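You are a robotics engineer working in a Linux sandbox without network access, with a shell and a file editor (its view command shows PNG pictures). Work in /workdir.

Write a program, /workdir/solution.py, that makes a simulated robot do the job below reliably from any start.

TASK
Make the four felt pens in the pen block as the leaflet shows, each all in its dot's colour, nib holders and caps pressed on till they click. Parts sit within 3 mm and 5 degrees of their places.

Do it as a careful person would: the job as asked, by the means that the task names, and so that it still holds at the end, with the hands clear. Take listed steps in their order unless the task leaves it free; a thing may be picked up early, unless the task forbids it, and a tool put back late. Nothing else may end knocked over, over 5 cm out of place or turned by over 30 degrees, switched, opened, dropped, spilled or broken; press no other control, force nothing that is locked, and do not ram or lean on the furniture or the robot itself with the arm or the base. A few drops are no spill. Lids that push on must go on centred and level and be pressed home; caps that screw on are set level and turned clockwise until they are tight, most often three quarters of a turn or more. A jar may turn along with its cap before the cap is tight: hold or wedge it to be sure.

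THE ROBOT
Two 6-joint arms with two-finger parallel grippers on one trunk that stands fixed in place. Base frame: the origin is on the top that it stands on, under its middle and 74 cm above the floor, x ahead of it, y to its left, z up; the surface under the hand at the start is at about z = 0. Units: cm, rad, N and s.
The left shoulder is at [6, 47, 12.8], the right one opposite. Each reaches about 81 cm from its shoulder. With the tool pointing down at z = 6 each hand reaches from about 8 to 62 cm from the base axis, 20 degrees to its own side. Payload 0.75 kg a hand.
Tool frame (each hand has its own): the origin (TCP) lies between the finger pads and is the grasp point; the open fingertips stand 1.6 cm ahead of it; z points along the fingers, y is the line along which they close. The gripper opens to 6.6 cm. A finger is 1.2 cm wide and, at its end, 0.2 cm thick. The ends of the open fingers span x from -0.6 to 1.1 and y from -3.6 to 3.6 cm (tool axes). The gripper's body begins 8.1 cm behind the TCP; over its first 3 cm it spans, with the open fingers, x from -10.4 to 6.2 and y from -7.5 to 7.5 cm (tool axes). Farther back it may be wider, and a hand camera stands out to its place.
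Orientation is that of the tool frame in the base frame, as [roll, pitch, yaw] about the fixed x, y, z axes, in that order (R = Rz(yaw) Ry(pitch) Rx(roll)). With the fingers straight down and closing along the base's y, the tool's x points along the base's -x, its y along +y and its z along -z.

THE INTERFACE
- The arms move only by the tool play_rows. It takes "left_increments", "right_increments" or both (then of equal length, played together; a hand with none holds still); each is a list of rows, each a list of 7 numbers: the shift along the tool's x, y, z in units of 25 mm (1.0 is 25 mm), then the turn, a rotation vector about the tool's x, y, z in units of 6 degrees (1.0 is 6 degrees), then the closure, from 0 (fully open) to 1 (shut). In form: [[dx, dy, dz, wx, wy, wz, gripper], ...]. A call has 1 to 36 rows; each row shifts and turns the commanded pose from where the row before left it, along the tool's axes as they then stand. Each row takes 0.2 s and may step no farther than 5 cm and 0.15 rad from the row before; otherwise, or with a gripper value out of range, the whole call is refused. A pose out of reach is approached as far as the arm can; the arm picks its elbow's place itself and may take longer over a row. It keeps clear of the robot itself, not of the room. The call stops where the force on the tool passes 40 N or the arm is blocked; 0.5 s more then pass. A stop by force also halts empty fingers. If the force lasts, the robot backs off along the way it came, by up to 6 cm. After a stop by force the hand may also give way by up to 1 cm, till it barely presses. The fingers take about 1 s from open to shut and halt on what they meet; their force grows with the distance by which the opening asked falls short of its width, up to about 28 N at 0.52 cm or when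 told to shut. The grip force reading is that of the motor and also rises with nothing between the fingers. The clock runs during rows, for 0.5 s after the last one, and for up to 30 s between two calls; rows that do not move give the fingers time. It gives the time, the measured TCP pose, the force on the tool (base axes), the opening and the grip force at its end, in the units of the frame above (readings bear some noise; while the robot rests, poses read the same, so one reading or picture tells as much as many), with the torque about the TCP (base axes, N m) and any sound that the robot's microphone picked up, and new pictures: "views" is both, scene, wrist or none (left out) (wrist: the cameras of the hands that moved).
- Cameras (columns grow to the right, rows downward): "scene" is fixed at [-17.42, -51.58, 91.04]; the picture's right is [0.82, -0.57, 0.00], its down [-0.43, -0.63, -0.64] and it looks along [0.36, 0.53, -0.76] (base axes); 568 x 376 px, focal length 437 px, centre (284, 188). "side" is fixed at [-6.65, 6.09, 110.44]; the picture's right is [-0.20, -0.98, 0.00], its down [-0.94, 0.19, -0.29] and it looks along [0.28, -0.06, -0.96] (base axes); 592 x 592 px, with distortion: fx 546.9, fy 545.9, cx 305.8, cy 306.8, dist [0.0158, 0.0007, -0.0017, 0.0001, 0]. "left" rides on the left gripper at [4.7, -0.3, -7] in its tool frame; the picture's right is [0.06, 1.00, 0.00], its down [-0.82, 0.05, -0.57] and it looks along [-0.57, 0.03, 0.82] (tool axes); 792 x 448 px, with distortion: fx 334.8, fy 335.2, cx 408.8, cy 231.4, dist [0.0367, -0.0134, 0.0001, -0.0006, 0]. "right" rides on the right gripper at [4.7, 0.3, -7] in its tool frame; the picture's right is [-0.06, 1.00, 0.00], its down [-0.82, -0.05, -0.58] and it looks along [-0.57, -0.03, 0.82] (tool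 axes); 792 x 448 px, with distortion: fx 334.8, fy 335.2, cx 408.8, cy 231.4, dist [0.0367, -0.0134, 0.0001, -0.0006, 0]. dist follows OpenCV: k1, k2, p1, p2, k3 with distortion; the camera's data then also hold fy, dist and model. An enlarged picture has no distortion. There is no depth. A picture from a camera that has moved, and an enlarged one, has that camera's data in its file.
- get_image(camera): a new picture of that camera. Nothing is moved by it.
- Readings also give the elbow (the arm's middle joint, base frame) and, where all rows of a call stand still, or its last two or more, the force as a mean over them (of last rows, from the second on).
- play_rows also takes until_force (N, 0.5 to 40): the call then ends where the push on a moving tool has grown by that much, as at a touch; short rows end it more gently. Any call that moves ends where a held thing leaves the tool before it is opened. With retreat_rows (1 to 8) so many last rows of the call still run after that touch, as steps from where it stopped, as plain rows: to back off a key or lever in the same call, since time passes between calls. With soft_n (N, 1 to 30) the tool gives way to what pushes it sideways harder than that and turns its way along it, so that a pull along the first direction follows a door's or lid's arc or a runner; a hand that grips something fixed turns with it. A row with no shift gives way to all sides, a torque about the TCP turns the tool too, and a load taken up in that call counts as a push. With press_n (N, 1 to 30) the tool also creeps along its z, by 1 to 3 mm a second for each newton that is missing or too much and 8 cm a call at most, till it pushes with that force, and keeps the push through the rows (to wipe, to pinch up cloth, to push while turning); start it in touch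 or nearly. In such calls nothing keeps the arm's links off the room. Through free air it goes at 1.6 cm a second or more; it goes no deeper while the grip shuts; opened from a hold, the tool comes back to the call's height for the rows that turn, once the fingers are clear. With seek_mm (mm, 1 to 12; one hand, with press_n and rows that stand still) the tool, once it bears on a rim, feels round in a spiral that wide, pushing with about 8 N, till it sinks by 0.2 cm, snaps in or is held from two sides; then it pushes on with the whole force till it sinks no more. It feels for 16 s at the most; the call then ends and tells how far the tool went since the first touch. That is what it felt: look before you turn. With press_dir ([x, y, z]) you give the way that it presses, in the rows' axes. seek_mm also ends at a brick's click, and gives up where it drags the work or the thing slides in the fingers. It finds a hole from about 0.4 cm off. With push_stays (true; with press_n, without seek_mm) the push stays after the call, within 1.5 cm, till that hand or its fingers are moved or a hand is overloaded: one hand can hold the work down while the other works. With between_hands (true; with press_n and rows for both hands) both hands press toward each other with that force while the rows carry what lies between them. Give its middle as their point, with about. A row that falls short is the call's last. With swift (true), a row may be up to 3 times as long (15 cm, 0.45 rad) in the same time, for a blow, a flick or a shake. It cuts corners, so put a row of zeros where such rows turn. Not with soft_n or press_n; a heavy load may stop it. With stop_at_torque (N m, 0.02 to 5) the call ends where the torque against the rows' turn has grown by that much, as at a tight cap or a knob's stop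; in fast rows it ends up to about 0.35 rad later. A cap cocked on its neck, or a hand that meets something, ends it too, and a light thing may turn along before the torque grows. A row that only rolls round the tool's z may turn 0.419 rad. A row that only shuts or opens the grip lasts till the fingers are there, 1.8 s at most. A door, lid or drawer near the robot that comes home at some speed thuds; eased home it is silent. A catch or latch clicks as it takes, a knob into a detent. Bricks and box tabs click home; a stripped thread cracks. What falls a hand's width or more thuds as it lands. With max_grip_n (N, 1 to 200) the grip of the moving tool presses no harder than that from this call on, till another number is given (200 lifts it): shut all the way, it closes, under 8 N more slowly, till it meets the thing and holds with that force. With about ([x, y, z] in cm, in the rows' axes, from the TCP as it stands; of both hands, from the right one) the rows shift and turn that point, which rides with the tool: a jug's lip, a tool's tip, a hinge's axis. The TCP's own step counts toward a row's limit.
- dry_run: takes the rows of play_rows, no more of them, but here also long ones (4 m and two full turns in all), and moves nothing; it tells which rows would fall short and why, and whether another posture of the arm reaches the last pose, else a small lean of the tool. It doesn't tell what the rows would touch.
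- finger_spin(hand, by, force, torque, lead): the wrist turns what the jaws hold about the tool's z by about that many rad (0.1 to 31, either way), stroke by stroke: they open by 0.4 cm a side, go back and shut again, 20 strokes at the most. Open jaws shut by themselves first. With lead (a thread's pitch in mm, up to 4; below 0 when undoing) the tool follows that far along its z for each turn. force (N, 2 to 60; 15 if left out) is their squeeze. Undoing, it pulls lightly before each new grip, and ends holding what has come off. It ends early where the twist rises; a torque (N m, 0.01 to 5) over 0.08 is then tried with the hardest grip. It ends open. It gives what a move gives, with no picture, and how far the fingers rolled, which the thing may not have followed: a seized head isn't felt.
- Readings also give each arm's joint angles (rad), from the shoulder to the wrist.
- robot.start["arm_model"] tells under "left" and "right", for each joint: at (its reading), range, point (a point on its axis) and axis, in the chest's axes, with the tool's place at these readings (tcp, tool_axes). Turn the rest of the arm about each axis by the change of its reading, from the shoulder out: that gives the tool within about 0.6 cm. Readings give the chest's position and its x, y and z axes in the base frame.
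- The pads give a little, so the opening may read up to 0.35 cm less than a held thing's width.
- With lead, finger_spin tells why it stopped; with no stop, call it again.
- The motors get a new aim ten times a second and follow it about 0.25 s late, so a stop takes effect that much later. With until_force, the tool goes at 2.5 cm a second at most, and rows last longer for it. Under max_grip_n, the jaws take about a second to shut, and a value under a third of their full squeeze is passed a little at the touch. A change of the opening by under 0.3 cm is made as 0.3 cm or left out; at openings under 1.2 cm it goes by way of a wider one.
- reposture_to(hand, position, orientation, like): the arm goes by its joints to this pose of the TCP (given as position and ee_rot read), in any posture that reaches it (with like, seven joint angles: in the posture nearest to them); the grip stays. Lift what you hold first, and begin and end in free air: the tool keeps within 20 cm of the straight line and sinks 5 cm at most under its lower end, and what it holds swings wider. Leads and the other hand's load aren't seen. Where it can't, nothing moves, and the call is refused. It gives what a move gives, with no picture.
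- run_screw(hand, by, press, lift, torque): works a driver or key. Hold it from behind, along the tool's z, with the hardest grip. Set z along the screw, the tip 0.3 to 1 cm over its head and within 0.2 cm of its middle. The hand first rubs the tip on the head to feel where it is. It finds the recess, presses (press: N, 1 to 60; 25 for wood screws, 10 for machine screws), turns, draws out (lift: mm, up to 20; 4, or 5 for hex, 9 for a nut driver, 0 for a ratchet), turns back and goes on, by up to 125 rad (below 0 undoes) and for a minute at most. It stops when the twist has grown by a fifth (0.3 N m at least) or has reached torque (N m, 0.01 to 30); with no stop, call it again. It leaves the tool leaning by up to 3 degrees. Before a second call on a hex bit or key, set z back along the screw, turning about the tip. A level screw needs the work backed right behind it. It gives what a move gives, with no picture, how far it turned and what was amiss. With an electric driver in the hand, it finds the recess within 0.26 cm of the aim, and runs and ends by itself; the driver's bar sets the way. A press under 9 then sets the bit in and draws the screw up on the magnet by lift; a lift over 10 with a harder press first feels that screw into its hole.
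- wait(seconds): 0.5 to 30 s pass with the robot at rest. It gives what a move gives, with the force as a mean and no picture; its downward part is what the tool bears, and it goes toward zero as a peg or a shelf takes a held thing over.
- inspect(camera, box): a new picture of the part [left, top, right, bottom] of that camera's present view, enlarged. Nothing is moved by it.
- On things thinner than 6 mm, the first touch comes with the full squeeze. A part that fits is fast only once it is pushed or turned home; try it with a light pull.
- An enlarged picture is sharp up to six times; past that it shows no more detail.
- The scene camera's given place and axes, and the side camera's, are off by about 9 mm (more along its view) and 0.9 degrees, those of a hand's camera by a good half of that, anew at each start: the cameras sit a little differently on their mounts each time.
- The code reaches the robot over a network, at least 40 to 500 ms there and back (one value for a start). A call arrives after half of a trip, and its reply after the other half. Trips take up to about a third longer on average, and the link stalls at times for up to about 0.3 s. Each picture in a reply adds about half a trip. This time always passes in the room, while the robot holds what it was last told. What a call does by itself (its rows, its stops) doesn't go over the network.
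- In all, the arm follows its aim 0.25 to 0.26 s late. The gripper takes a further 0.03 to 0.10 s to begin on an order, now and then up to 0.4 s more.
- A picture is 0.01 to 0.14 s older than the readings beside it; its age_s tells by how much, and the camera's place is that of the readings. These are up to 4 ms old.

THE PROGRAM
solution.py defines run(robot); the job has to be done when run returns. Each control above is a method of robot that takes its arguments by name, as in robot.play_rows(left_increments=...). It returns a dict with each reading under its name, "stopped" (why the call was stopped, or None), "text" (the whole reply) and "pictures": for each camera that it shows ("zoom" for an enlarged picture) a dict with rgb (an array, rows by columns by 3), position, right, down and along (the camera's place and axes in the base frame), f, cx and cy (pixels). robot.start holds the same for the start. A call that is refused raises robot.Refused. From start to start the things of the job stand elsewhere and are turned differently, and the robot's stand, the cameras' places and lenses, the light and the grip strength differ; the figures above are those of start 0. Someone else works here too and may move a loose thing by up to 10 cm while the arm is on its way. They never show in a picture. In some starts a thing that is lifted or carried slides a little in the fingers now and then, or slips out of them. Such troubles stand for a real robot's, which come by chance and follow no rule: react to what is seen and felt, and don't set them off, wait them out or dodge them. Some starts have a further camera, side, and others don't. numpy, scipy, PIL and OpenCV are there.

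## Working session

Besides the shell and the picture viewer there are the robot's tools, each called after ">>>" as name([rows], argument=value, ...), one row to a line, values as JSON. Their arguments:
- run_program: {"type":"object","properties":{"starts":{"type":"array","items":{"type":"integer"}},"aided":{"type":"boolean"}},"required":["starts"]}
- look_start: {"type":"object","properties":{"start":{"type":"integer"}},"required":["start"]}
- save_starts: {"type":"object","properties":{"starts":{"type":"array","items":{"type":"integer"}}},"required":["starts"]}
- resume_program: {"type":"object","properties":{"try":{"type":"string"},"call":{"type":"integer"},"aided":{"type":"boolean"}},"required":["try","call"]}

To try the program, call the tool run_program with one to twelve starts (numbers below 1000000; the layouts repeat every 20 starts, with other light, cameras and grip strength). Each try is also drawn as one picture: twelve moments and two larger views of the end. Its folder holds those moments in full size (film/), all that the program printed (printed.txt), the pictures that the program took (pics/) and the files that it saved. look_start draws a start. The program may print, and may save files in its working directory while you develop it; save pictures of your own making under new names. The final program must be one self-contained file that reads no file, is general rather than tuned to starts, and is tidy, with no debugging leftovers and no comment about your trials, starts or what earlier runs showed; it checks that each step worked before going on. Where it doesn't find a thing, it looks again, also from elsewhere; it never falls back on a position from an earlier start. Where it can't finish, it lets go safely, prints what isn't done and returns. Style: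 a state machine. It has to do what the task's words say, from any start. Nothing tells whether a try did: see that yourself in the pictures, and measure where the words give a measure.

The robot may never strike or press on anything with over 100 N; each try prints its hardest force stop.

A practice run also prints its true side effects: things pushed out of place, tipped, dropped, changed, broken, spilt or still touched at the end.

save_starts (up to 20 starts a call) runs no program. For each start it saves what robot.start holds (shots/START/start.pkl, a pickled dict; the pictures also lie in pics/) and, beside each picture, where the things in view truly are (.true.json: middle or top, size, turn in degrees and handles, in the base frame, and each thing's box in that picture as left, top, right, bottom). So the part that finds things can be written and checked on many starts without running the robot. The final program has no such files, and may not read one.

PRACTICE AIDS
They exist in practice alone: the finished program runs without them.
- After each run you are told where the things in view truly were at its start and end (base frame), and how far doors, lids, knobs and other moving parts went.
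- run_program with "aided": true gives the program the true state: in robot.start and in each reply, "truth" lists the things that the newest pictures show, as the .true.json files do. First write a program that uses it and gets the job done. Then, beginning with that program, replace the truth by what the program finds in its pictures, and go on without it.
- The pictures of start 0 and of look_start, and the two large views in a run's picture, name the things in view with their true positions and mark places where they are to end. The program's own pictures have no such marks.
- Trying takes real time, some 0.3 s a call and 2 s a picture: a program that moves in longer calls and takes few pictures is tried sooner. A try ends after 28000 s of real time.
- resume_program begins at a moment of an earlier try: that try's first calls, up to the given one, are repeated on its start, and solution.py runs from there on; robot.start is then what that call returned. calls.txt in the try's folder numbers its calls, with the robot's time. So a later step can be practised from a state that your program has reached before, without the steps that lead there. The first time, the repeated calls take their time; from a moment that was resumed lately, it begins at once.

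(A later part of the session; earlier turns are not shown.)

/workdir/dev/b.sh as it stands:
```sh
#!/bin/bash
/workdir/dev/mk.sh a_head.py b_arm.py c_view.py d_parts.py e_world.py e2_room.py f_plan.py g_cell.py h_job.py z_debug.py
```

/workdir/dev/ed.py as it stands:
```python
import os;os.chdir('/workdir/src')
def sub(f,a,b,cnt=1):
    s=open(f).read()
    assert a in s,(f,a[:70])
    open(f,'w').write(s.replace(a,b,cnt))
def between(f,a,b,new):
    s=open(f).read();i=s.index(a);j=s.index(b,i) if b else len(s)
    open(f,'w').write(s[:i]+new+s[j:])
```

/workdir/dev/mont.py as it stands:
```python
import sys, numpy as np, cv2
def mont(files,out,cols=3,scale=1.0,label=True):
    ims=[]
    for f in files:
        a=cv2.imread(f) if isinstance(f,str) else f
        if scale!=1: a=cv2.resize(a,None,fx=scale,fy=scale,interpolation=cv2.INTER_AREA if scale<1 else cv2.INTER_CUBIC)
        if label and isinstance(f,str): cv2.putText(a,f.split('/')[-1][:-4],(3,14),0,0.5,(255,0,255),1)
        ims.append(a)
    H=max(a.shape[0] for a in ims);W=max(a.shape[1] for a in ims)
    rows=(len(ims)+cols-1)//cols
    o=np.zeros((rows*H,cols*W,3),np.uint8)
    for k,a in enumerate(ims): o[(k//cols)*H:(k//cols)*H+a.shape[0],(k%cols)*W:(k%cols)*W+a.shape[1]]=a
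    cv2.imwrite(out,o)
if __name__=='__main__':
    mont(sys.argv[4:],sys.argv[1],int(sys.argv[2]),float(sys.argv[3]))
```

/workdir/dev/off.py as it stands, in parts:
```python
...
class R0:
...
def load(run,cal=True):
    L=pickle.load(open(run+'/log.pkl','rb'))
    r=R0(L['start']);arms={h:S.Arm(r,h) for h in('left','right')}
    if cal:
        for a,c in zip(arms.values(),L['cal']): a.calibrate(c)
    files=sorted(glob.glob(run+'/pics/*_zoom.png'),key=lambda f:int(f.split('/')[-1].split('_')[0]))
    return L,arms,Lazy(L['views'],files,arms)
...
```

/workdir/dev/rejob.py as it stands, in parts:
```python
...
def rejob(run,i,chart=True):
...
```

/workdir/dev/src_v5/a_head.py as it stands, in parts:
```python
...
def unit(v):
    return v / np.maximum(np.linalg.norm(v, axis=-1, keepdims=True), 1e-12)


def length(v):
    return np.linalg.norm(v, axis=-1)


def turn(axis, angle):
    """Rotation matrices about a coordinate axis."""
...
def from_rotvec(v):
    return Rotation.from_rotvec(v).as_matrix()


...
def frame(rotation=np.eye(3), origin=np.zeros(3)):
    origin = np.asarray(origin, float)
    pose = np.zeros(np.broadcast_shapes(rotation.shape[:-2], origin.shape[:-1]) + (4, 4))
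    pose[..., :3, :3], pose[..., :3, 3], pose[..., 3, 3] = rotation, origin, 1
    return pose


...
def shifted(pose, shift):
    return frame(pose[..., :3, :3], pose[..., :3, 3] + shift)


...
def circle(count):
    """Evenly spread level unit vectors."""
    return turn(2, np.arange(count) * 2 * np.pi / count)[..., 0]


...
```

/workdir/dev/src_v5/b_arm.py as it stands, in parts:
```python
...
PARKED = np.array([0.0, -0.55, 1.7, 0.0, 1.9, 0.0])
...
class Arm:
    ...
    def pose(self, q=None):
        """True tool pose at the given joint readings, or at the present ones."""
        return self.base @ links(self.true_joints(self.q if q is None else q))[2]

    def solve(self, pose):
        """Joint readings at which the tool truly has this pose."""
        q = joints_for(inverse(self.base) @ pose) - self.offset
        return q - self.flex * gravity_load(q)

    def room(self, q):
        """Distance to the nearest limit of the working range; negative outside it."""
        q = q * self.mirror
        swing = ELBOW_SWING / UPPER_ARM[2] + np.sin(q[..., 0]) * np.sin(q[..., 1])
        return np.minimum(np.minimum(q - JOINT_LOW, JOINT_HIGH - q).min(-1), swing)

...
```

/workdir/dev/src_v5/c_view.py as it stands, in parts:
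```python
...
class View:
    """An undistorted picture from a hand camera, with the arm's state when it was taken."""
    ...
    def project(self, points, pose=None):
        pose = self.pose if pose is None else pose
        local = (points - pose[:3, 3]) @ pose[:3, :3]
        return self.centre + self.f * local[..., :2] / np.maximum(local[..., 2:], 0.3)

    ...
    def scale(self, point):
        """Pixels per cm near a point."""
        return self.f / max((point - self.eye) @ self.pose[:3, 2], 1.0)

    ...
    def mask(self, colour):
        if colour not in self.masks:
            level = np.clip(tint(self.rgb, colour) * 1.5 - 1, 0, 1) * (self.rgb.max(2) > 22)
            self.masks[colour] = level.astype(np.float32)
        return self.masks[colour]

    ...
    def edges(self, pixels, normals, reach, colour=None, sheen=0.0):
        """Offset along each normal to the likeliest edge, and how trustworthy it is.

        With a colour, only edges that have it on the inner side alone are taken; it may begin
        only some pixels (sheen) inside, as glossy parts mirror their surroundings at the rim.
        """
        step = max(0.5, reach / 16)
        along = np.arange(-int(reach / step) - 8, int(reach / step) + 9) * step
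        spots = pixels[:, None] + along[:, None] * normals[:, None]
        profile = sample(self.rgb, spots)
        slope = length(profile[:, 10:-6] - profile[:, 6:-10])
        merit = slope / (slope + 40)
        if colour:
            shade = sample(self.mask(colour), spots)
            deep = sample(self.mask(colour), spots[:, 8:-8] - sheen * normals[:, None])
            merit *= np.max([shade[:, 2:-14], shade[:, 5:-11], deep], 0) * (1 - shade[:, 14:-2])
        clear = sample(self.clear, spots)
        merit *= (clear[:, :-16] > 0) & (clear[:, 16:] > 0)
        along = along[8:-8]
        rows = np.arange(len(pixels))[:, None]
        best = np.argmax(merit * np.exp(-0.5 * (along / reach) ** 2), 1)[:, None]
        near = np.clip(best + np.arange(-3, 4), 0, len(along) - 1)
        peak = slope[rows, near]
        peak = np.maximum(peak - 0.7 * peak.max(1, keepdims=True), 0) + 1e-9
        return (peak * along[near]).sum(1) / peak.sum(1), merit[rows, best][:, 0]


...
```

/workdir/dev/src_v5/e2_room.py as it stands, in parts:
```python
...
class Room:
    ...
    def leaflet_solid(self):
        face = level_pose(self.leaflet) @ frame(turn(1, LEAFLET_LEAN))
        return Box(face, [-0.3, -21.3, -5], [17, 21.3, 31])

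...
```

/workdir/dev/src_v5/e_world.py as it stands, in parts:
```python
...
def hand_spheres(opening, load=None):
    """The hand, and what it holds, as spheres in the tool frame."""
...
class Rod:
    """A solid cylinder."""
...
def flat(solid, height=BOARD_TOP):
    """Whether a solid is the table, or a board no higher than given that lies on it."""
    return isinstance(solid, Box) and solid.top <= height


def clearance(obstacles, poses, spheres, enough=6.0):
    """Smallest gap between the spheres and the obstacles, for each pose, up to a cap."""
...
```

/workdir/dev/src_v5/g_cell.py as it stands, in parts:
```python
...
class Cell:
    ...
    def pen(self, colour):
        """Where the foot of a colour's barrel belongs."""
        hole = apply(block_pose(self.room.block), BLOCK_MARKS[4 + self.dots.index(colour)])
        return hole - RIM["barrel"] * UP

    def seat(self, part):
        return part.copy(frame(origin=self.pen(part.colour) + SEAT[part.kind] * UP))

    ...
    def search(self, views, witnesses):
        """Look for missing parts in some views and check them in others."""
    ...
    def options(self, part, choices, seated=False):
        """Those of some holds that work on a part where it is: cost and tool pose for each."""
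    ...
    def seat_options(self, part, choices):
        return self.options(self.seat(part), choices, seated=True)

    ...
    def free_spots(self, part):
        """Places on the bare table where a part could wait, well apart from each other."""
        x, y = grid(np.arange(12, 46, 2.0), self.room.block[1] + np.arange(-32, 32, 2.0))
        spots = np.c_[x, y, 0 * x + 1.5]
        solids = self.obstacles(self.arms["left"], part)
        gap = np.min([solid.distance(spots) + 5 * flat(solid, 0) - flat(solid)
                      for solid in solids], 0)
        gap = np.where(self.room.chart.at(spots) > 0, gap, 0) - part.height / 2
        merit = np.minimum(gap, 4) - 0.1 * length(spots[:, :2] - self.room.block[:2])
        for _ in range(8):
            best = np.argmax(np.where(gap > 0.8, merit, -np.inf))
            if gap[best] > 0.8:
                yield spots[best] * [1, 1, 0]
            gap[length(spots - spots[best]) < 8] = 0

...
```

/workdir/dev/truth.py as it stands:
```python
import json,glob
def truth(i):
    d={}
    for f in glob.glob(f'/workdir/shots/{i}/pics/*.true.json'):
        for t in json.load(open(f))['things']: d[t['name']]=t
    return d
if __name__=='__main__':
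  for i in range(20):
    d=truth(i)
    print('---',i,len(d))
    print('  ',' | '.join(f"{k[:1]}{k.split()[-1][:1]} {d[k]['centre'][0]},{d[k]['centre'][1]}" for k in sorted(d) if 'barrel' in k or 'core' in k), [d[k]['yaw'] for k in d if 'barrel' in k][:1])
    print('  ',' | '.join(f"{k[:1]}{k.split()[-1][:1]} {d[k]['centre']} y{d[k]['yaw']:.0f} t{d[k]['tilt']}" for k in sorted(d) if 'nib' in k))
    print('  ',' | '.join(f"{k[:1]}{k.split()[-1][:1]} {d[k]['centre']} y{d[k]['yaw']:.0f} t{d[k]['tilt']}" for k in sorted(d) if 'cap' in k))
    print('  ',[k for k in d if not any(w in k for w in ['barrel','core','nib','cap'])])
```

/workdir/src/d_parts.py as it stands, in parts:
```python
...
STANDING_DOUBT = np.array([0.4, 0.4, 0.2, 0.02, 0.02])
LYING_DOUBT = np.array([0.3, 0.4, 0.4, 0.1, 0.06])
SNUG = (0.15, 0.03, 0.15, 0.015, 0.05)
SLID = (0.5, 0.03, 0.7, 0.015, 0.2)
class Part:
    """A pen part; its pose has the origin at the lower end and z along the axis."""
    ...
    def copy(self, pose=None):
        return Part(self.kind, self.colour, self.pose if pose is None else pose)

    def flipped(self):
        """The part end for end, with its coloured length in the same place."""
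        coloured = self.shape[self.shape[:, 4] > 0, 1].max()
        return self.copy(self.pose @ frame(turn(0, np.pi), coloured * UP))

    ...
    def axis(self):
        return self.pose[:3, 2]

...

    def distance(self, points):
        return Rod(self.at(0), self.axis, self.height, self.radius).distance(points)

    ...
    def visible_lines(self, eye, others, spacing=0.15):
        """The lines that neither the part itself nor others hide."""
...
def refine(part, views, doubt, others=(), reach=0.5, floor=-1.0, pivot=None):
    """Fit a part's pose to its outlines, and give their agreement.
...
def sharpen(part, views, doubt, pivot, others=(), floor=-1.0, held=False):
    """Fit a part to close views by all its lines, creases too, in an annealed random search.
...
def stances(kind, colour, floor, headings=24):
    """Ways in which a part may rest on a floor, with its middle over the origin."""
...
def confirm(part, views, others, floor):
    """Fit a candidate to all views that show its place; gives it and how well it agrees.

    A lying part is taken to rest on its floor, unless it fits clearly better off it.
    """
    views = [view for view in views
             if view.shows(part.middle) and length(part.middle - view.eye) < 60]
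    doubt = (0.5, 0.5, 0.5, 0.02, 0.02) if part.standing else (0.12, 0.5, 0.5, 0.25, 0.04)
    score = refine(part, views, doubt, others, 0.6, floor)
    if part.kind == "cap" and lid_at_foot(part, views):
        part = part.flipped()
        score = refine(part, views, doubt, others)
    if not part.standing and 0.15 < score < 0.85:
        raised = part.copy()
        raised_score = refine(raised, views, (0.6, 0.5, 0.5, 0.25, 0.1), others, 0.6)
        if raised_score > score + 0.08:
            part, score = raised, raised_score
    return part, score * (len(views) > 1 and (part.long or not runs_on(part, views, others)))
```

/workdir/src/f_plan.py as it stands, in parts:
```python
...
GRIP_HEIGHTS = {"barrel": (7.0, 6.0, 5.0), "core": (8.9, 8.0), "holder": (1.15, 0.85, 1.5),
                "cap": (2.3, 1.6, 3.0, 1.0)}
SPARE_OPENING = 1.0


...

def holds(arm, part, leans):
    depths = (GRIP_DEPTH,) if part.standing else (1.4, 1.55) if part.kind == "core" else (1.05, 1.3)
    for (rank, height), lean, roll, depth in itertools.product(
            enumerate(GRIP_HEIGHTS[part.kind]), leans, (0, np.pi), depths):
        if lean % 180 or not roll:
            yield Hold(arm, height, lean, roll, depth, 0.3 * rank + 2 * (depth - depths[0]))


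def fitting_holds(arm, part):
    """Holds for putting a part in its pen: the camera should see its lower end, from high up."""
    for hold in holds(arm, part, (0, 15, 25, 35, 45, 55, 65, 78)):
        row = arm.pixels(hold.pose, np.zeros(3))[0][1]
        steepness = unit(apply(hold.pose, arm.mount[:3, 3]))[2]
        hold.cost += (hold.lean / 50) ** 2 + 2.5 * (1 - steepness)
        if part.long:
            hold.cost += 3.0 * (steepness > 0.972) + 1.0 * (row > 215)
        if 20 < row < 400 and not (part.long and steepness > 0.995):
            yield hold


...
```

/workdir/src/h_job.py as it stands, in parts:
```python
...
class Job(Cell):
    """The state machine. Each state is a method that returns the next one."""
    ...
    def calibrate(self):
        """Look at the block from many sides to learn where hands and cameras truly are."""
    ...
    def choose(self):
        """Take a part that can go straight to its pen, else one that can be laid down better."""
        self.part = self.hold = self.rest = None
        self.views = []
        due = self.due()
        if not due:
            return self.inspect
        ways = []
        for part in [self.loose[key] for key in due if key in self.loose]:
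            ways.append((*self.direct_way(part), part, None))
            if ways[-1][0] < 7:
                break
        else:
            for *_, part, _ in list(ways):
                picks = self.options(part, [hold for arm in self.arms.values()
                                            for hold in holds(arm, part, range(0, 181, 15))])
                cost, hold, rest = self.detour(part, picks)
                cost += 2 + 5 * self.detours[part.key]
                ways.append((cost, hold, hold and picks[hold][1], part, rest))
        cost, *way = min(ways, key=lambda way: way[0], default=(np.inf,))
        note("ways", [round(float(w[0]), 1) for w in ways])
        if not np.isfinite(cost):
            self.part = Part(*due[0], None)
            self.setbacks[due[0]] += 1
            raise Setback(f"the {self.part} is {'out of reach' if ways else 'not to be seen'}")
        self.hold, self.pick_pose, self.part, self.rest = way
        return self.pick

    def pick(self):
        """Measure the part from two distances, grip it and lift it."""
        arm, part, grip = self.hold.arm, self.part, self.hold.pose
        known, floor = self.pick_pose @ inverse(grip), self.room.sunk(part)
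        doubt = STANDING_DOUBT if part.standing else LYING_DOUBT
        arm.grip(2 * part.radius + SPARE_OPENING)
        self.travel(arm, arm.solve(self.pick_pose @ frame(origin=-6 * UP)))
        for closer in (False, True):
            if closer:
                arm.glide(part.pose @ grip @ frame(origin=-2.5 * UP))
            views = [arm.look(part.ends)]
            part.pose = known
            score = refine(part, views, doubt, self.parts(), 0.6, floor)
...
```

View /workdir/viz/m1.png

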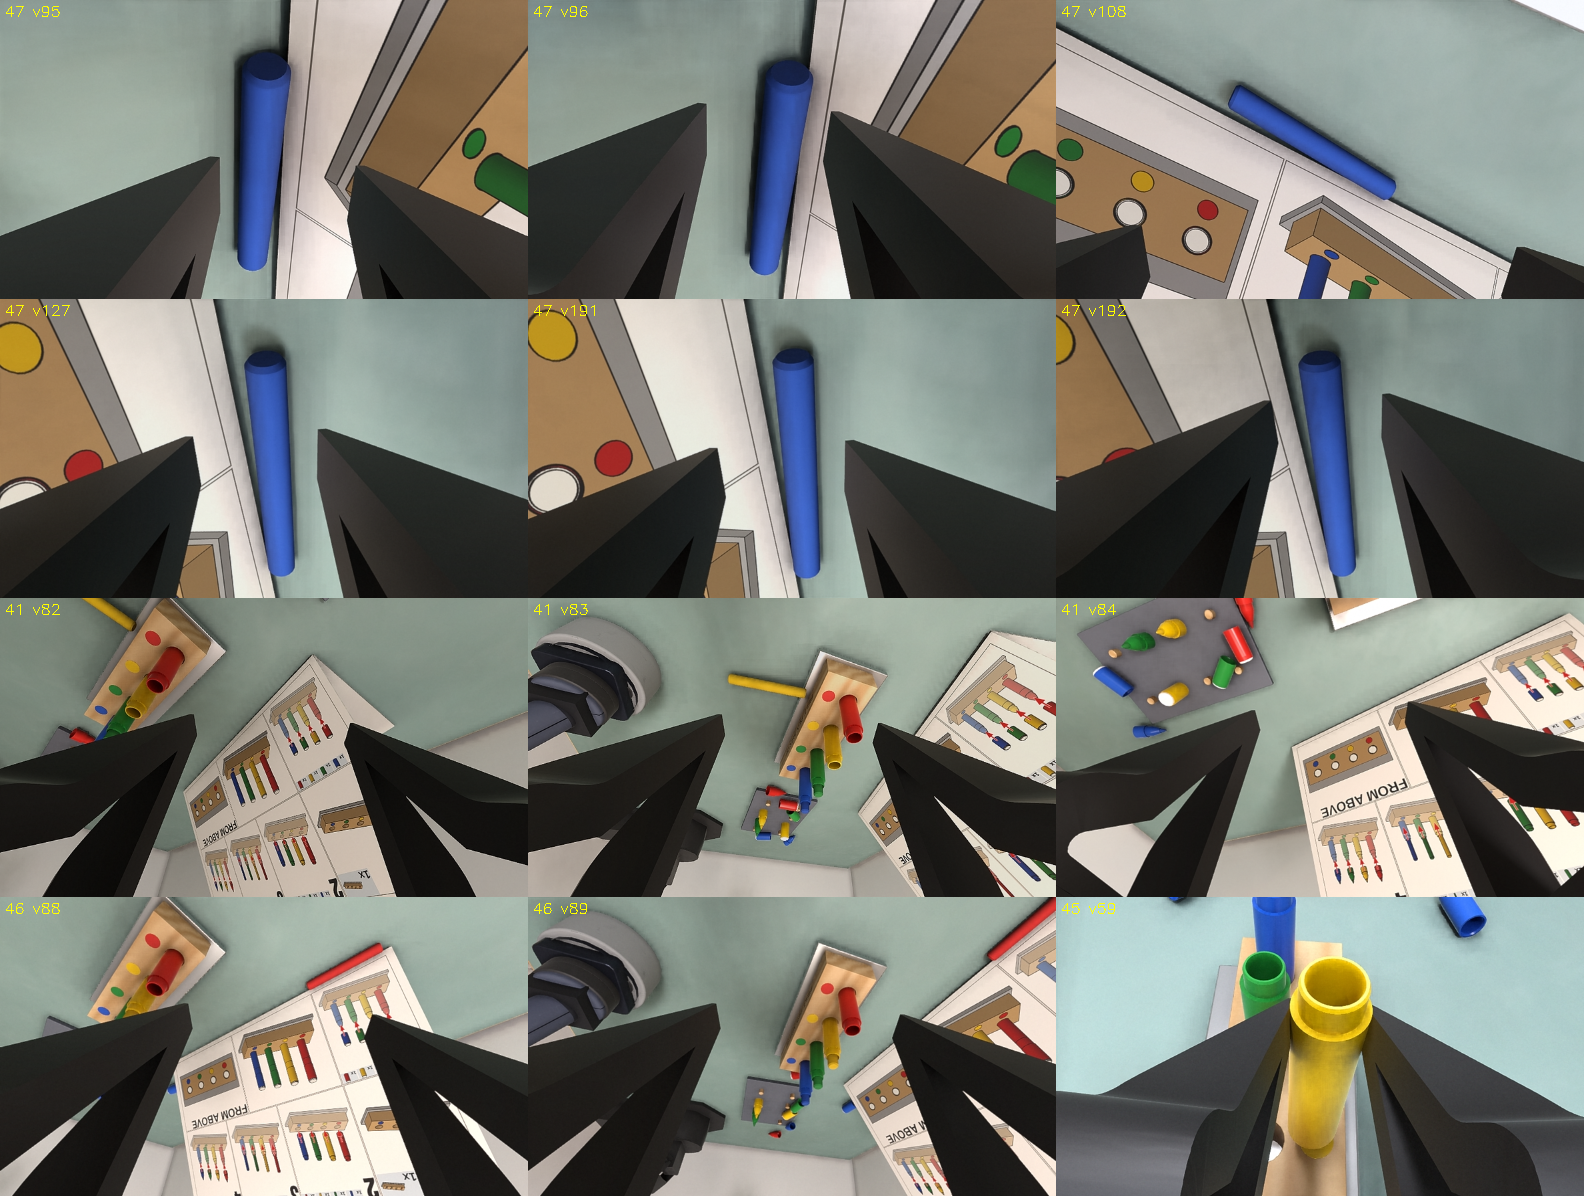

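```bash
cd /workdir/dev; ./b.sh; cat > t51.py <<'E'
from off import *
np.set_printoptions(precision=2,suppress=True,linewidth=200)
ims=[]
for run,i,c in [('025_start47',95,'blue'),('025_start47',111,'blue'),('025_start47',127,'blue'),('025_start47',191,'blue'),('024_start44',82,'yellow'),('025_start45',108,'yellow')]:
    L,arms,V=load('/workdir/runs/'+run)
    known=[p[2] for p in V[i].meta['parts'] if p[:2]==('core',c)][0]
    for v in (V[i],V[i+1]):
        p=S.Part('core',c,known);k=p.copy()
        sc=S.refine(p,[v],S.LYING_DOUBT,[],0.6,0);a=p.copy();st,n=S.sharpen(p,[v],0.6*S.LYING_DOUBT,8.9,[],0)
        print(run,i,'known',k.middle,k.axis,'refine %.2f'%sc,a.middle-k.middle,a.axis[2].round(2),'sharpen %.2f'%st,p.middle-k.middle,p.axis[2].round(2))
    im=v.raw.copy()
    for q,col in((k,(0,255,0)),(a,(0,255,255)),(p,(255,0,255))):
        for x,y in v.project(q.visible_lines(v.eye,[])[0]): cv2.circle(im,(int(x),int(y)),1,col,-1)
    ims.append(im[:,200:600])
mont(ims,'/workdir/viz/m1.png',3,1.2)
E
python3 t51.py; grep -h " pick [01]" ../runs/020_*/notes.txt | python3 -c "
import sys,re,numpy as np
a=np.array([[float(x) for x in re.findall(r'-?\d+\.\d+',l)] for l in sys.stdin if l.count('[')==2])
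l=a[np.abs(a[:,7])<0.8];print(len(l),np.percentile(l[:,4],[0,5,25,50,75,95,100]))"
```

```text
2198 ../solution.py
025_start47 95 known [45.29  5.56  0.91] [ 0.24  0.97 -0.03] refine 0.55 [-0.16  1.39  1.01] 0.09 sharpen 0.71 [-0.20  1.41  1.00] 0.1
025_start47 95 known [45.29  5.56  0.91] [ 0.24  0.97 -0.03] refine 0.54 [-0.27  1.28  0.97] 0.09 sharpen 0.69 [-0.28  1.25  0.93] 0.09
025_start47 111 known [45.36  5.47  0.82] [0.25 0.97 0.03] refine 0.56 [-0.20  1.55  1.03] 0.08 sharpen 0.69 [-0.22  1.49  0.95] 0.08
025_start47 111 known [45.36  5.47  0.82] [0.25 0.97 0.03] refine 0.57 [-0.24  1.44  0.92] 0.07 sharpen 0.69 [-0.22  1.29  0.79] 0.07
025_start47 127 known [45.28  5.46  0.81] [-0.25 -0.97 -0.02] refine 0.53 [-0.36 -0.23  0.64] 0.07 sharpen 0.74 [-0.17  0.00  0.33] 0.05
025_start47 127 known [45.28  5.46  0.81] [-0.25 -0.97 -0.02] refine 0.57 [-0.42 -0.28  0.70] 0.08 sharpen 0.67 [-0.39 -0.27  0.65] 0.08
025_start47 191 known [45.30  5.47  0.79] [-0.25 -0.97  0.00] refine 0.57 [-0.41 -0.26  0.78] 0.08 sharpen 0.69 [-0.39 -0.26  0.76] 0.08
025_start47 191 known [45.30  5.47  0.79] [-0.25 -0.97  0.00] refine 0.54 [-0.09  0.15  0.18] 0.03 sharpen 0.76 [-0.06  0.18  0.13] 0.02
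024_start44 82 known [20.01 21.49  0.59] [ 0.70  0.71 -0.01] refine 0.94 [-0.09 -0.12 -0.06] 0.02 sharpen 0.71 [-0.05 -0.07 -0.09] 0.01
024_start44 82 known [20.01 21.49  0.59] [ 0.70  0.71 -0.01] refine 0.91 [-0.10 -0.14 -0.03] 0.02 sharpen 0.70 [-0.08 -0.12 -0.07] 0.01
025_start45 108 known [26.24 18.47  3.23] [ 0.35 -0.94  0.01] refine 0.97 [-0.26  0.00  0.27] 0.01 sharpen 0.77 [-0.28  0.04  0.23] 0.01
025_start45 108 known [26.24 18.47  3.23] [ 0.35 -0.94  0.01] refine 0.96 [-0.29  0.06  0.28] 0.01 sharpen 0.78 [-0.30  0.08  0.26] 0.01
78 [-0.63   -0.1275 -0.035   0.03    0.11    0.2     0.44  ]
```

View /workdir/viz/m1.png

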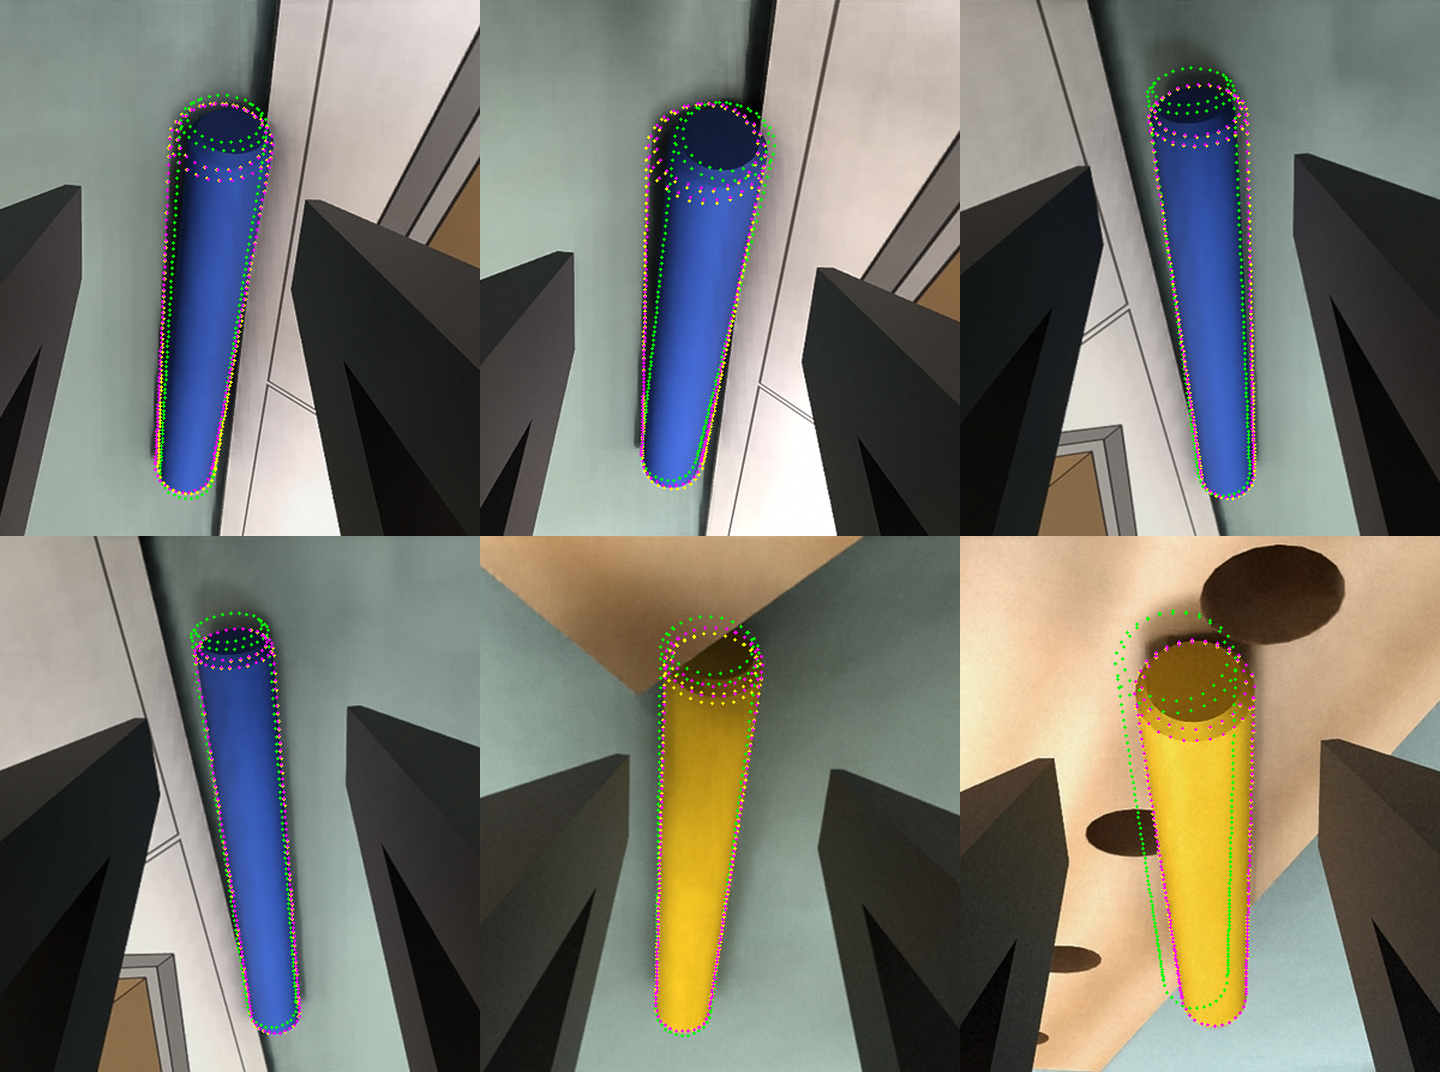

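```bash
cd /workdir/dev; cat rejob.py; python3 - <<'E'
from ed import *
sub('d_parts.py','''LYING_DOUBT = np.array([0.3, 0.4, 0.4, 0.1, 0.06])
''','''LYING_DOUBT = np.array([0.3, 0.4, 0.4, 0.1, 0.06])
''')
sub('d_parts.py','''    def distance(self, points):
        return Rod(self.at(0)''','''    def freedom(self):
        """Factors on the doubt of a pose: a lying core is too thin for a view to tell its height."""
        return np.array([0.05, 1, 1, 1, 0.05] if self.kind == "core" and not self.standing else 1)

    def distance(self, points):
        return Rod(self.at(0)''')
sub('d_parts.py','''    score = refine(part, views, doubt, others, 0.6, floor)
    if part.kind == "cap"''','''    score = refine(part, views, doubt * part.freedom(), others, 0.6, floor)
    if part.kind == "cap"''')
sub('h_job.py','doubt = STANDING_DOUBT if part.standing else LYING_DOUBT','doubt = STANDING_DOUBT if part.standing else LYING_DOUBT * part.freedom()')
sub('f_plan.py','''SPARE_OPENING = 1.0
''','''LOW_GRIPS = (4.8, 3.0, 1.0)
SPARE_OPENING = 1.0
''')
sub('f_plan.py','''def holds(arm, part, leans):''','''def holds(arm, part, leans, heights):''')
sub('f_plan.py','''    for (rank, height), lean, roll, depth in itertools.product(
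            enumerate(GRIP_HEIGHTS[part.kind]), leans, (0, np.pi), depths):''','''    for (rank, height), lean, roll, depth in itertools.product(
            enumerate(heights), leans, (0, np.pi), depths):''')
sub('f_plan.py','''def fitting_holds(arm, part):''','''def moving_holds(arm, part):
    """Holds for laying a part down elsewhere."""
    return holds(arm, part, range(0, 181, 15), GRIP_HEIGHTS[part.kind] + LOW_GRIPS * part.long)


def fitting_holds(arm, part):''')
sub('f_plan.py','(0, 15, 25, 35, 45, 55, 65, 78)):','(0, 15, 25, 35, 45, 55, 65, 78), GRIP_HEIGHTS[part.kind]):')
sub('h_job.py','for hold in holds(arm, part, range(0, 181, 15))])','for hold in moving_holds(arm, part)])')
sub('h_job.py','''        ways = []
        for part in [self.loose[key] for key in due if key in self.loose]:
''','''        parts, ways = [self.loose[key] for key in due if key in self.loose], []
        parts += [part.flipped() for part in parts if part.kind == "core" and not part.standing]
        for part in parts:
''')
E
./b.sh; cat > t52.py <<'E'
from off import *
np.set_printoptions(precision=2,suppress=True,linewidth=200)
class Ch:
    def at(s,p): return np.ones(len(p))
N=[];S.note=lambda *a:N.append(a)
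for run,i,j,c in [('025_start41',80,90,'yellow'),('025_start46',86,96,'red'),('025_start47',66,76,'blue'),('025_start47',97,110,'blue'),('024_start44',65,75,'yellow'),('025_start45',91,101,'yellow')]:
    L,arms,V=load('/workdir/runs/'+run);J=S.Job(R0(L['start']))
    for a,cal in zip(J.arms.values(),L['cal']): a.calibrate(cal)
    R=J.room;R.block=L['block'];R.rack,R.mat,R.leaflet,R.walls=L['room'];R.chart=Ch()
    for k,col,p in V[j+1].meta['parts']:
        q=S.Part(k,col,p)
        if (k,col)==('core',c): old=q;continue
        (J.seated if S.length((q.at(0)-J.pen(col))[:2])<0.5 else J.loose)[k,col]=q
    vs=V[i:j+1];J.views=vs;J.search(vs[::-1],vs)
    print(run,'old',old.middle,old.axis,'finds',[(round(s,2),p.middle,p.axis) for p,s in sorted(J.finds,key=lambda f:-f[1]) if p.key==('core',c)][:2])
    J.loose.setdefault(('core',c),old)
    for key in list(J.loose):
        if key[0]=='core' and key[1]!=c: J.seated[key]=J.seat(J.loose.pop(key))
    try: J.choose();h=J.hold;print('   ',N[-1],h.arm.name,h.lean,h.roll,h.height,J.rest and J.rest.middle)
    except S.Setback as e: print('   ',N[-1],e)
E
python3 t52.py
```

```text
from off import *
from solution import *
np.set_printoptions(precision=2,suppress=True,linewidth=200,floatmode='fixed')
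def rejob(run,i,chart=True):
    L,arms,V=load('/workdir/runs/'+run)
    j=Job(R0(L['start']));j.arms=arms;j.room=Room(arms.values());j.room.block=L['block']
    first=[k for k,v in enumerate(V.metas) if v['tag'] not in('prepare','calibrate','survey')]
    if chart: j.room.chart=table_chart(V[:first[0]] if first else V)
    j.room.rack,j.room.mat,j.room.leaflet,j.room.walls=L['room']
    j.dots=read_dots([V[k] for k,v in enumerate(V.metas) if v['tag']=='calibrate'],j.room.block)
    m=V[i].meta
    for k,c,p in m['parts']:
        p=Part(k,c,p);(j.seated if length(p.middle-j.seat(p).middle)<0.3 else j.loose)[p.key]=p
    for a in arms.values(): a.q=PARKED.copy();a.opening=FULL_OPENING
    a=arms[m['name']];a.q=m['q'];a.opening=m['opening']
    if m['part']: j.part=Part(*m['part'],None)
    if m['in_hand'] is not None:
        j.in_hand=m['in_hand'];j.part.pose=a.pose()@j.in_hand
        j.hold=Hold(a,apply(inverse(j.in_hand),UP)[2],0,0,1,0);j.hold.pose=inverse(j.in_hand);a.closure=1
    j.target=m.get('target')
    return j,a,V,L
2209 ../solution.py
025_start41 old [18.73  3.82  1.15] [-0.97 -0.19 -0.12] finds [(np.float64(0.91), array([18.73,  3.83,  1.18]), array([-0.98, -0.18, -0.12]))]
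    ('ways', [inf, inf, inf, inf]) the yellow core is out of reach
025_start46 old [43.18 19.54  0.59] [-0.11 -0.99 -0.01] finds [(np.float64(0.84), array([43.17, 19.55,  0.60]), array([-0.12, -0.99, -0.00])), (np.float64(0.38), array([43.71, 23.95,  0.60]), array([-0.13, -0.99,  0.00]))]
    ('ways', [inf, inf, inf, inf]) the red core is out of reach
025_start47 old [45.29  5.56  0.91] [ 0.24  0.97 -0.03] finds [(np.float64(0.58), array([45.25,  5.56,  0.98]), array([ 0.24,  0.97, -0.03])), (np.float64(0.58), array([45.25,  5.56,  0.98]), array([ 0.24,  0.97, -0.03]))]
    ('ways', [12.9, 9.3, inf, inf]) right 65 3.141592653589793 8.0 None
025_start47 old [45.36  5.47  0.82] [0.25 0.97 0.03] finds [(np.float64(0.58), array([45.37,  5.46,  0.61]), array([-0.25, -0.97, -0.00])), (np.float64(0.22), array([44.63,  2.68,  5.05]), array([-0.02, -0.04,  1.00]))]
    ('ways', [13.1, inf, inf, inf]) right 78 3.141592653589793 8.9 None
024_start44 old [20.01 21.49  0.59] [ 0.70  0.71 -0.01] finds [(np.float64(0.85), array([20.00, 21.47,  0.60]), array([ 0.70,  0.71, -0.00]))]
    ('ways', [7.8, inf, inf, inf]) left 65 3.141592653589793 8.0 None
025_start45 old [26.24 18.47  3.23] [ 0.35 -0.94  0.01] finds [(np.float64(0.69), array([26.10, 18.44,  3.80]), array([ 0.33, -0.94, -0.00])), (np.float64(0.49), array([25.24, 20.66,  3.80]), array([-0.33,  0.94,  0.00]))]
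    ('ways', [5.1]) right 55 3.141592653589793 8.9 None
```

```bash
cd /workdir/dev; cat > t53.py <<'E'
from rejob import *
for run,i,c in [('024_start44',76,'yellow'),('025_start41',91,'yellow'),('025_start46',97,'red')]:
    J,a,V,L=rejob(run,i);J.in_hand=None
    for arm in J.arms.values(): arm.q=PARKED.copy()
    p=J.loose['core',c];print(run,p.middle,p.axis)
    picks=J.options(p,[h for arm in J.arms.values() for h in moving_holds(arm,p)])
    print(' picks',len(picks),sorted((round(float(v[0]),1),h.arm.name[0],h.lean,int(h.roll),h.height) for h,v in picks.items())[:8])
    rests=list(stances('core',c,0.0,12))[1:]
    seats=J.seat_options(p,[h for arm in J.arms.values() for h in fitting_holds(arm,rests[-1])])
    print(' seats',len(seats))
    for spot in J.free_spots(p):
        n=[]
        for r in rests:
            r=r.copy(shifted(r.pose,spot));n.append((len(J.options(r,picks)),len(J.options(r,seats))))
        print('  ',spot,n)
E
python3 t53.py
```

```text
024_start44 [20.01 21.49  0.59] [ 0.70  0.71 -0.01]
 picks 70 [(0.6, 'l', 90, 0, 3.0), (0.6, 'l', 90, 0, 3.0), (0.6, 'l', 90, 0, 4.8), (0.6, 'l', 90, 0, 4.8), (0.6, 'l', 90, 3, 3.0), (0.6, 'l', 90, 3, 3.0), (0.6, 'l', 90, 3, 4.8), (0.6, 'l', 90, 3, 4.8)]
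 seats 43
025_start41 [18.73  3.82  1.15] [-0.97 -0.19 -0.12]
 picks 57 [(0.9, 'l', 105, 3, 3.0), (0.9, 'l', 105, 3, 3.0), (1.0, 'l', 105, 0, 4.8), (1.0, 'l', 105, 0, 4.8), (1.0, 'l', 105, 3, 4.8), (1.0, 'l', 120, 0, 8.0), (1.0, 'l', 120, 0, 8.9), (1.1, 'l', 105, 3, 4.8)]
 seats 52
025_start46 [43.18 19.54  0.59] [-0.11 -0.99 -0.01]
 picks 0 []
 seats 45
```

```bash
cd /workdir/dev; python3 - <<'E'
from ed import *
sub('g_cell.py','''        gap = np.min([solid.distance(spots) + 5 * flat(solid, 0) - flat(solid)
                      for solid in solids], 0)
''','''        gap = np.min([solid.distance(spots) - flat(solid)
                      for solid in solids if not flat(solid, 0)], 0)
''')
sub('g_cell.py','merit = np.minimum(gap, 4) - 0.1','merit = np.minimum(gap, 3.4) - 0.1')
sub('d_parts.py','if raised_score > score + 0.08:','if raised_score > score + (0.2 if part.long else 0.08):')
E
./b.sh; python3 t52.py; cat > t54.py <<'E'
from rejob import *
J,a,V,L=rejob('025_start46',97);p=J.loose['core','red'];lf=J.room.leaflet_solid()
print(J.room.leaflet,lf.distance(np.linspace(*p.ends,6)))
for arm in J.arms.values():
  for h in moving_holds(arm,p):
    for hd in np.radians([0,-12,12,-24,24,-36,36]):
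        below=p.pose[2,:2];pose=p.pose@frame(turn(2,hd+np.arctan2(-below[1],-below[0])))@h.pose
        if arm.room(arm.solve(pose))>0.03 and pose[2,2]<0:
            sp=hand_spheres(2.2);g=clearance([lf],pose[None],sp)[0];f=clearance(J.room.fixed[:1],pose[None],sp)[0]
            if g>-0.8 and f>0 and h.lean in(75,90,105) and not h.roll: print(arm.name,h.height,h.lean,round(np.degrees(hd)),'%.2f %.2f'%(g,f))
E
python3 t54.py | sort -k5 -n -r | head -12
```

```text
2209 ../solution.py
025_start41 old [18.73  3.82  1.15] [-0.97 -0.19 -0.12] finds [(np.float64(0.91), array([18.73,  3.83,  1.18]), array([-0.98, -0.18, -0.12]))]
    ('ways', [inf, inf, 9.8, 9.4]) left 90 3.141592653589793 8.9 [44.00 27.51  0.60]
025_start46 old [43.18 19.54  0.59] [-0.11 -0.99 -0.01] finds [(np.float64(0.84), array([43.17, 19.55,  0.60]), array([-0.12, -0.99, -0.00])), (np.float64(0.38), array([43.71, 23.95,  0.60]), array([-0.13, -0.99,  0.00]))]
    ('ways', [inf, inf, inf, inf]) the red core is out of reach
025_start47 old [45.29  5.56  0.91] [ 0.24  0.97 -0.03] finds [(np.float64(0.43), array([45.38,  5.46,  0.60]), array([-0.24, -0.97, -0.00])), (np.float64(0.42), array([45.39,  5.47,  0.60]), array([0.24, 0.97, 0.00]))]
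    ('ways', [13.4, 8.9, 11.0, 10.1]) right 65 3.141592653589793 8.0 None
025_start47 old [45.36  5.47  0.82] [0.25 0.97 0.03] finds [(np.float64(0.58), array([45.37,  5.46,  0.61]), array([-0.25, -0.97, -0.00])), (np.float64(0.22), array([44.63,  2.68,  5.05]), array([-0.02, -0.04,  1.00]))]
    ('ways', [13.1, inf, 11.7, 12.5]) left 90 3.141592653589793 8.9 [18.00  4.27  0.60]
024_start44 old [20.01 21.49  0.59] [ 0.70  0.71 -0.01] finds [(np.float64(0.85), array([20.00, 21.47,  0.60]), array([ 0.70,  0.71, -0.00]))]
    ('ways', [7.8, inf, 8.8, 8.7]) left 65 3.141592653589793 8.0 None
025_start45 old [26.24 18.47  3.23] [ 0.35 -0.94  0.01] finds [(np.float64(0.69), array([26.10, 18.44,  3.80]), array([ 0.33, -0.94, -0.00])), (np.float64(0.49), array([25.24, 20.66,  3.80]), array([-0.33,  0.94,  0.00]))]
    ('ways', [5.1]) right 55 3.141592653589793 8.9 None
[41.86  4.17 -0.08] [-0.38 -0.33 -0.28 -0.22 -0.17 -0.12]
```

```bash
cd /workdir/dev; cat > t51.py <<'E'
from off import *
np.set_printoptions(precision=2,suppress=True,linewidth=200)
ims=[]
for run,i,c,z in [('025_start47',95,'blue',.6),('025_start47',111,'blue',.6),('025_start47',127,'blue',.6),('025_start47',191,'blue',.6),('024_start44',82,'yellow',.6),('025_start45',108,'yellow',3.8)]:
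    L,arms,V=load('/workdir/runs/'+run)
    known=[p[2] for p in V[i].meta['parts'] if p[:2]==('core',c)][0]
    k=S.Part('core',c,known);ax=S.unit(k.axis*[1,1,0]);rot=S.from_rotvec(np.cross(k.axis,ax))@known[:3,:3];known=S.frame(rot,np.r_[(k.middle-4.9*ax)[:2],z])
    for v in (V[i],V[i+1]):
        p=S.Part('core',c,known);k=p.copy();d=S.LYING_DOUBT*p.freedom()
        sc=S.refine(p,[v],d,[],0.6,0);a=p.copy();st,n=S.sharpen(p,[v],0.6*d,8.9,[],0)
        print(run,i,'known',k.middle,k.axis,'refine %.2f'%sc,a.middle-k.middle,a.axis[2].round(2),'sharpen %.2f'%st,p.middle-k.middle,p.axis[2].round(2))
E
python3 t51.py
```

```text
025_start47 95 known [45.29  5.56  0.60] [ 0.24  0.97 -0.00] refine 0.21 [-0.01 -0.30  0.01] -0.0 sharpen 0.70 [ 0.05 -0.40  0.02] -0.0
025_start47 95 known [45.29  5.56  0.60] [ 0.24  0.97 -0.00] refine 0.19 [ 0.05 -0.34  0.01] -0.0 sharpen 0.67 [ 0.08 -0.45  0.03] -0.0
025_start47 111 known [45.36  5.47  0.60] [0.25 0.97 0.00] refine 0.15 [-0.06 -0.30  0.01] -0.0 sharpen 0.67 [-0.03 -0.41  0.03] -0.0
025_start47 111 known [45.36  5.47  0.60] [0.25 0.97 0.00] refine 0.18 [-0.06 -0.31  0.01] -0.0 sharpen 0.67 [-0.02 -0.43  0.03] -0.01
025_start47 127 known [45.28  5.46  0.60] [-0.25 -0.97 -0.00] refine 0.49 [0.10 0.36 0.01] -0.0 sharpen 0.73 [0.10 0.37 0.01] -0.0
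025_start47 127 known [45.28  5.46  0.60] [-0.25 -0.97 -0.00] refine 0.48 [0.13 0.38 0.01] -0.0 sharpen 0.70 [0.12 0.36 0.03] -0.0
025_start47 191 known [45.30  5.47  0.60] [-0.25 -0.97  0.00] refine 0.49 [0.10 0.33 0.01] -0.0 sharpen 0.73 [0.11 0.33 0.01] -0.0
025_start47 191 known [45.30  5.47  0.60] [-0.25 -0.97  0.00] refine 0.53 [0.10 0.33 0.01] -0.0 sharpen 0.72 [0.09 0.33 0.02] -0.0
024_start44 82 known [20.01 21.49  0.60] [ 0.70  0.71 -0.00] refine 0.94 [-0.01 -0.03 -0.01] 0.0 sharpen 0.69 [ 0.00 -0.01 -0.01] 0.0
024_start44 82 known [20.01 21.49  0.60] [ 0.70  0.71 -0.00] refine 0.92 [ 0.00 -0.03 -0.01] 0.0 sharpen 0.69 [-0.06 -0.09 -0.02] 0.0
025_start45 108 known [26.24 18.47  3.80] [ 0.35 -0.94  0.00] refine 0.91 [-0.10 -0.41 -0.01] 0.0 sharpen 0.67 [-0.10 -0.40 -0.02] 0.0
025_start45 108 known [26.24 18.47  3.80] [ 0.35 -0.94  0.00] refine 0.92 [-0.11 -0.41 -0.02] 0.0 sharpen 0.64 [-0.10 -0.42 -0.04] 0.0
```

```bash
cd /workdir/dev; cat > t55.py <<'E'
from off import *
np.set_printoptions(precision=2,suppress=True,linewidth=220)
for run,i,row in [('025_start47',96,200),('025_start47',96,330),('025_start47',128,200)]:
    L,arms,V=load('/workdir/runs/'+run);v=V[i];m=v.mask('blue')[row];xs=np.flatnonzero(m>0.5);a,b=xs.min(),xs.max()
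    print(i,'scale',v.scale(np.array([45.3,5.5,.6])))
    for r in (range(a-24,a+9,3),range(b-9,b+24,3)): print('  ',' '.join('%d,%d,%d(%.1f)'%(*v.rgb[row,x],m[x]) for x in r))
E
python3 t55.py
```

```text
96 scale 45.12163503964676
   126,137,129(0.0) 120,131,123(0.0) 117,127,119(0.0) 108,117,110(0.0) 86,93,88(0.0) 28,31,31(0.0) 21,24,24(0.0) 16,18,20(0.0) 15,22,41(0.8) 13,24,53(1.0) 20,33,73(1.0)
   55,78,156(1.0) 53,75,149(1.0) 52,72,142(1.0) 53,66,123(1.0) 116,109,115(0.0) 121,111,110(0.0) 129,118,117(0.0) 137,127,125(0.0) 148,136,135(0.0) 159,147,144(0.0) 164,152,149(0.0)
96 scale 45.12163503964676
   131,143,136(0.0) 131,144,136(0.0) 131,143,135(0.0) 125,137,130(0.0) 118,129,123(0.0) 69,78,75(0.0) 36,41,41(0.0) 25,29,30(0.0) 17,24,41(0.5) 17,29,65(1.0) 24,40,88(1.0)
   60,89,170(1.0) 59,84,162(1.0) 56,75,140(1.0) 18,24,41(0.6) 20,22,22(0.0) 45,43,44(0.0) 158,150,148(0.0) 164,154,153(0.0) 169,158,157(0.0) 174,165,163(0.0) 184,173,172(0.0)
128 scale 44.281147873265205
   154,149,146(0.0) 146,141,139(0.0) 37,39,39(0.0) 33,39,39(0.0) 46,53,53(0.0) 59,68,68(0.0) 80,90,87(0.0) 88,98,102(0.0) 44,58,104(1.0) 47,65,125(1.0) 49,72,138(1.0)
   39,63,135(1.0) 34,56,120(1.0) 27,45,97(1.0) 30,42,66(0.5) 65,76,76(0.0) 76,87,85(0.0) 107,120,116(0.0) 117,131,126(0.0) 123,137,131(0.0) 125,139,134(0.0) 129,144,138(0.0)
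```

```bash
cd /workdir/dev; cp ../solution.py /tmp/sol_old.py; python3 - <<'E'
from ed import *
sub('c_view.py','''            merit *= np.max([shade''','''            deep *= profile[:, 5:-11].max(-1) > 60
            merit *= np.max([shade''')
sub('c_view.py','''        With a colour, only edges that have it on the inner side alone are taken; it may begin
        only some pixels (sheen) inside, as glossy parts mirror their surroundings at the rim.
''','''        With a colour, only edges that have it on the inner side alone are taken. It may begin
        some pixels (sheen) inside, past the mirroring rim of a glossy part, but not past a shadow.
''')
E
./b.sh; python3 t51.py; cat > t56.py <<'E'
from off import *
import importlib.util
spec=importlib.util.spec_from_file_location('O','/tmp/sol_old.py');O=importlib.util.module_from_spec(spec);spec.loader.exec_module(O)
np.set_printoptions(precision=2,suppress=True,linewidth=200)
new=S.View.edges;old=O.View.edges;R=[]
for run in sys.argv[1:]:
    L,arms,V=load(run)
    for i,m in enumerate(V.metas[:len(V)]):
        if m['tag'] not in('pick','align') or not m['part']: continue
        parts=[S.Part(*p) for p in m['parts']];key=tuple(m['part'])
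        if m['tag']=='align':
            if key[0]=='barrel': continue
            key=('holder' if key[0]=='cap' else 'barrel',key[1])
        own=[p for p in parts if p.key==key]
        if not own: continue
        v=V[i];res=[]
        for f in(old,new):
            S.View.edges=f;p=own[0].copy();d=S.STANDING_DOUBT if p.standing else S.LYING_DOUBT
            res.append((S.refine(p,[v],d,parts,0.6,S.SUNK if p.standing and p.long else 0),p))
        (a,p),(b,q)=res;dd=S.length(p.middle-q.middle);R.append((a,b,dd))
        if abs(a-b)>0.1 or dd>0.15: print(run[-11:],i,m['tag'],p,'%.2f -> %.2f'%(a,b),p.middle-own[0].middle,q.middle-own[0].middle)
R=np.array(R);print(len(R),R.mean(0),np.percentile(R[:,2],[50,90,99]))
E
(python3 t56.py /workdir/runs/020_start4[0-5] > /tmp/a.txt &  python3 t56.py /workdir/runs/020_start4[6-9] /workdir/runs/020_start5* > /tmp/b.txt; wait); cat /tmp/a.txt /tmp/b.txt
```

```text
2210 ../solution.py
025_start47 95 known [45.29  5.56  0.60] [ 0.24  0.97 -0.00] refine 0.35 [ 0.05 -0.44  0.01] -0.0 sharpen 0.69 [ 0.05 -0.40  0.02] -0.0
025_start47 95 known [45.29  5.56  0.60] [ 0.24  0.97 -0.00] refine 0.41 [ 0.09 -0.48  0.01] -0.0 sharpen 0.68 [ 0.08 -0.45  0.03] -0.0
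025_start47 111 known [45.36  5.47  0.60] [0.25 0.97 0.00] refine 0.41 [-0.02 -0.45  0.01] -0.0 sharpen 0.67 [-0.03 -0.42  0.03] -0.0
025_start47 111 known [45.36  5.47  0.60] [0.25 0.97 0.00] refine 0.38 [-0.02 -0.46  0.01] -0.0 sharpen 0.67 [-0.02 -0.43  0.03] -0.01
025_start47 127 known [45.28  5.46  0.60] [-0.25 -0.97 -0.00] refine 0.52 [0.10 0.36 0.01] -0.0 sharpen 0.73 [0.10 0.36 0.01] -0.0
025_start47 127 known [45.28  5.46  0.60] [-0.25 -0.97 -0.00] refine 0.55 [0.13 0.38 0.01] -0.0 sharpen 0.69 [0.13 0.38 0.02] -0.0
025_start47 191 known [45.30  5.47  0.60] [-0.25 -0.97  0.00] refine 0.53 [0.11 0.33 0.01] -0.0 sharpen 0.73 [0.10 0.33 0.01] -0.0
025_start47 191 known [45.30  5.47  0.60] [-0.25 -0.97  0.00] refine 0.60 [0.10 0.33 0.01] -0.0 sharpen 0.72 [0.10 0.34 0.02] -0.0
024_start44 82 known [20.01 21.49  0.60] [ 0.70  0.71 -0.00] refine 0.94 [-0.01 -0.03 -0.01] 0.0 sharpen 0.69 [ 0.00 -0.01 -0.01] 0.0
024_start44 82 known [20.01 21.49  0.60] [ 0.70  0.71 -0.00] refine 0.92 [ 0.00 -0.02 -0.01] 0.0 sharpen 0.68 [-0.06 -0.09 -0.01] 0.0
025_start45 108 known [26.24 18.47  3.80] [ 0.35 -0.94  0.00] refine 0.91 [-0.10 -0.41 -0.01] 0.0 sharpen 0.68 [-0.11 -0.39 -0.02] 0.0
025_start45 108 known [26.24 18.47  3.80] [ 0.35 -0.94  0.00] refine 0.92 [-0.13 -0.35 -0.02] 0.0 sharpen 0.63 [-0.10 -0.42 -0.03] 0.0
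020_start48 123 pick green cap 0.68 -> 0.25 [-0.07  0.05 -0.53] [-0.06  0.01 -0.57]
426 [0.78 0.78 0.00] [0.00 0.00 0.02]
```

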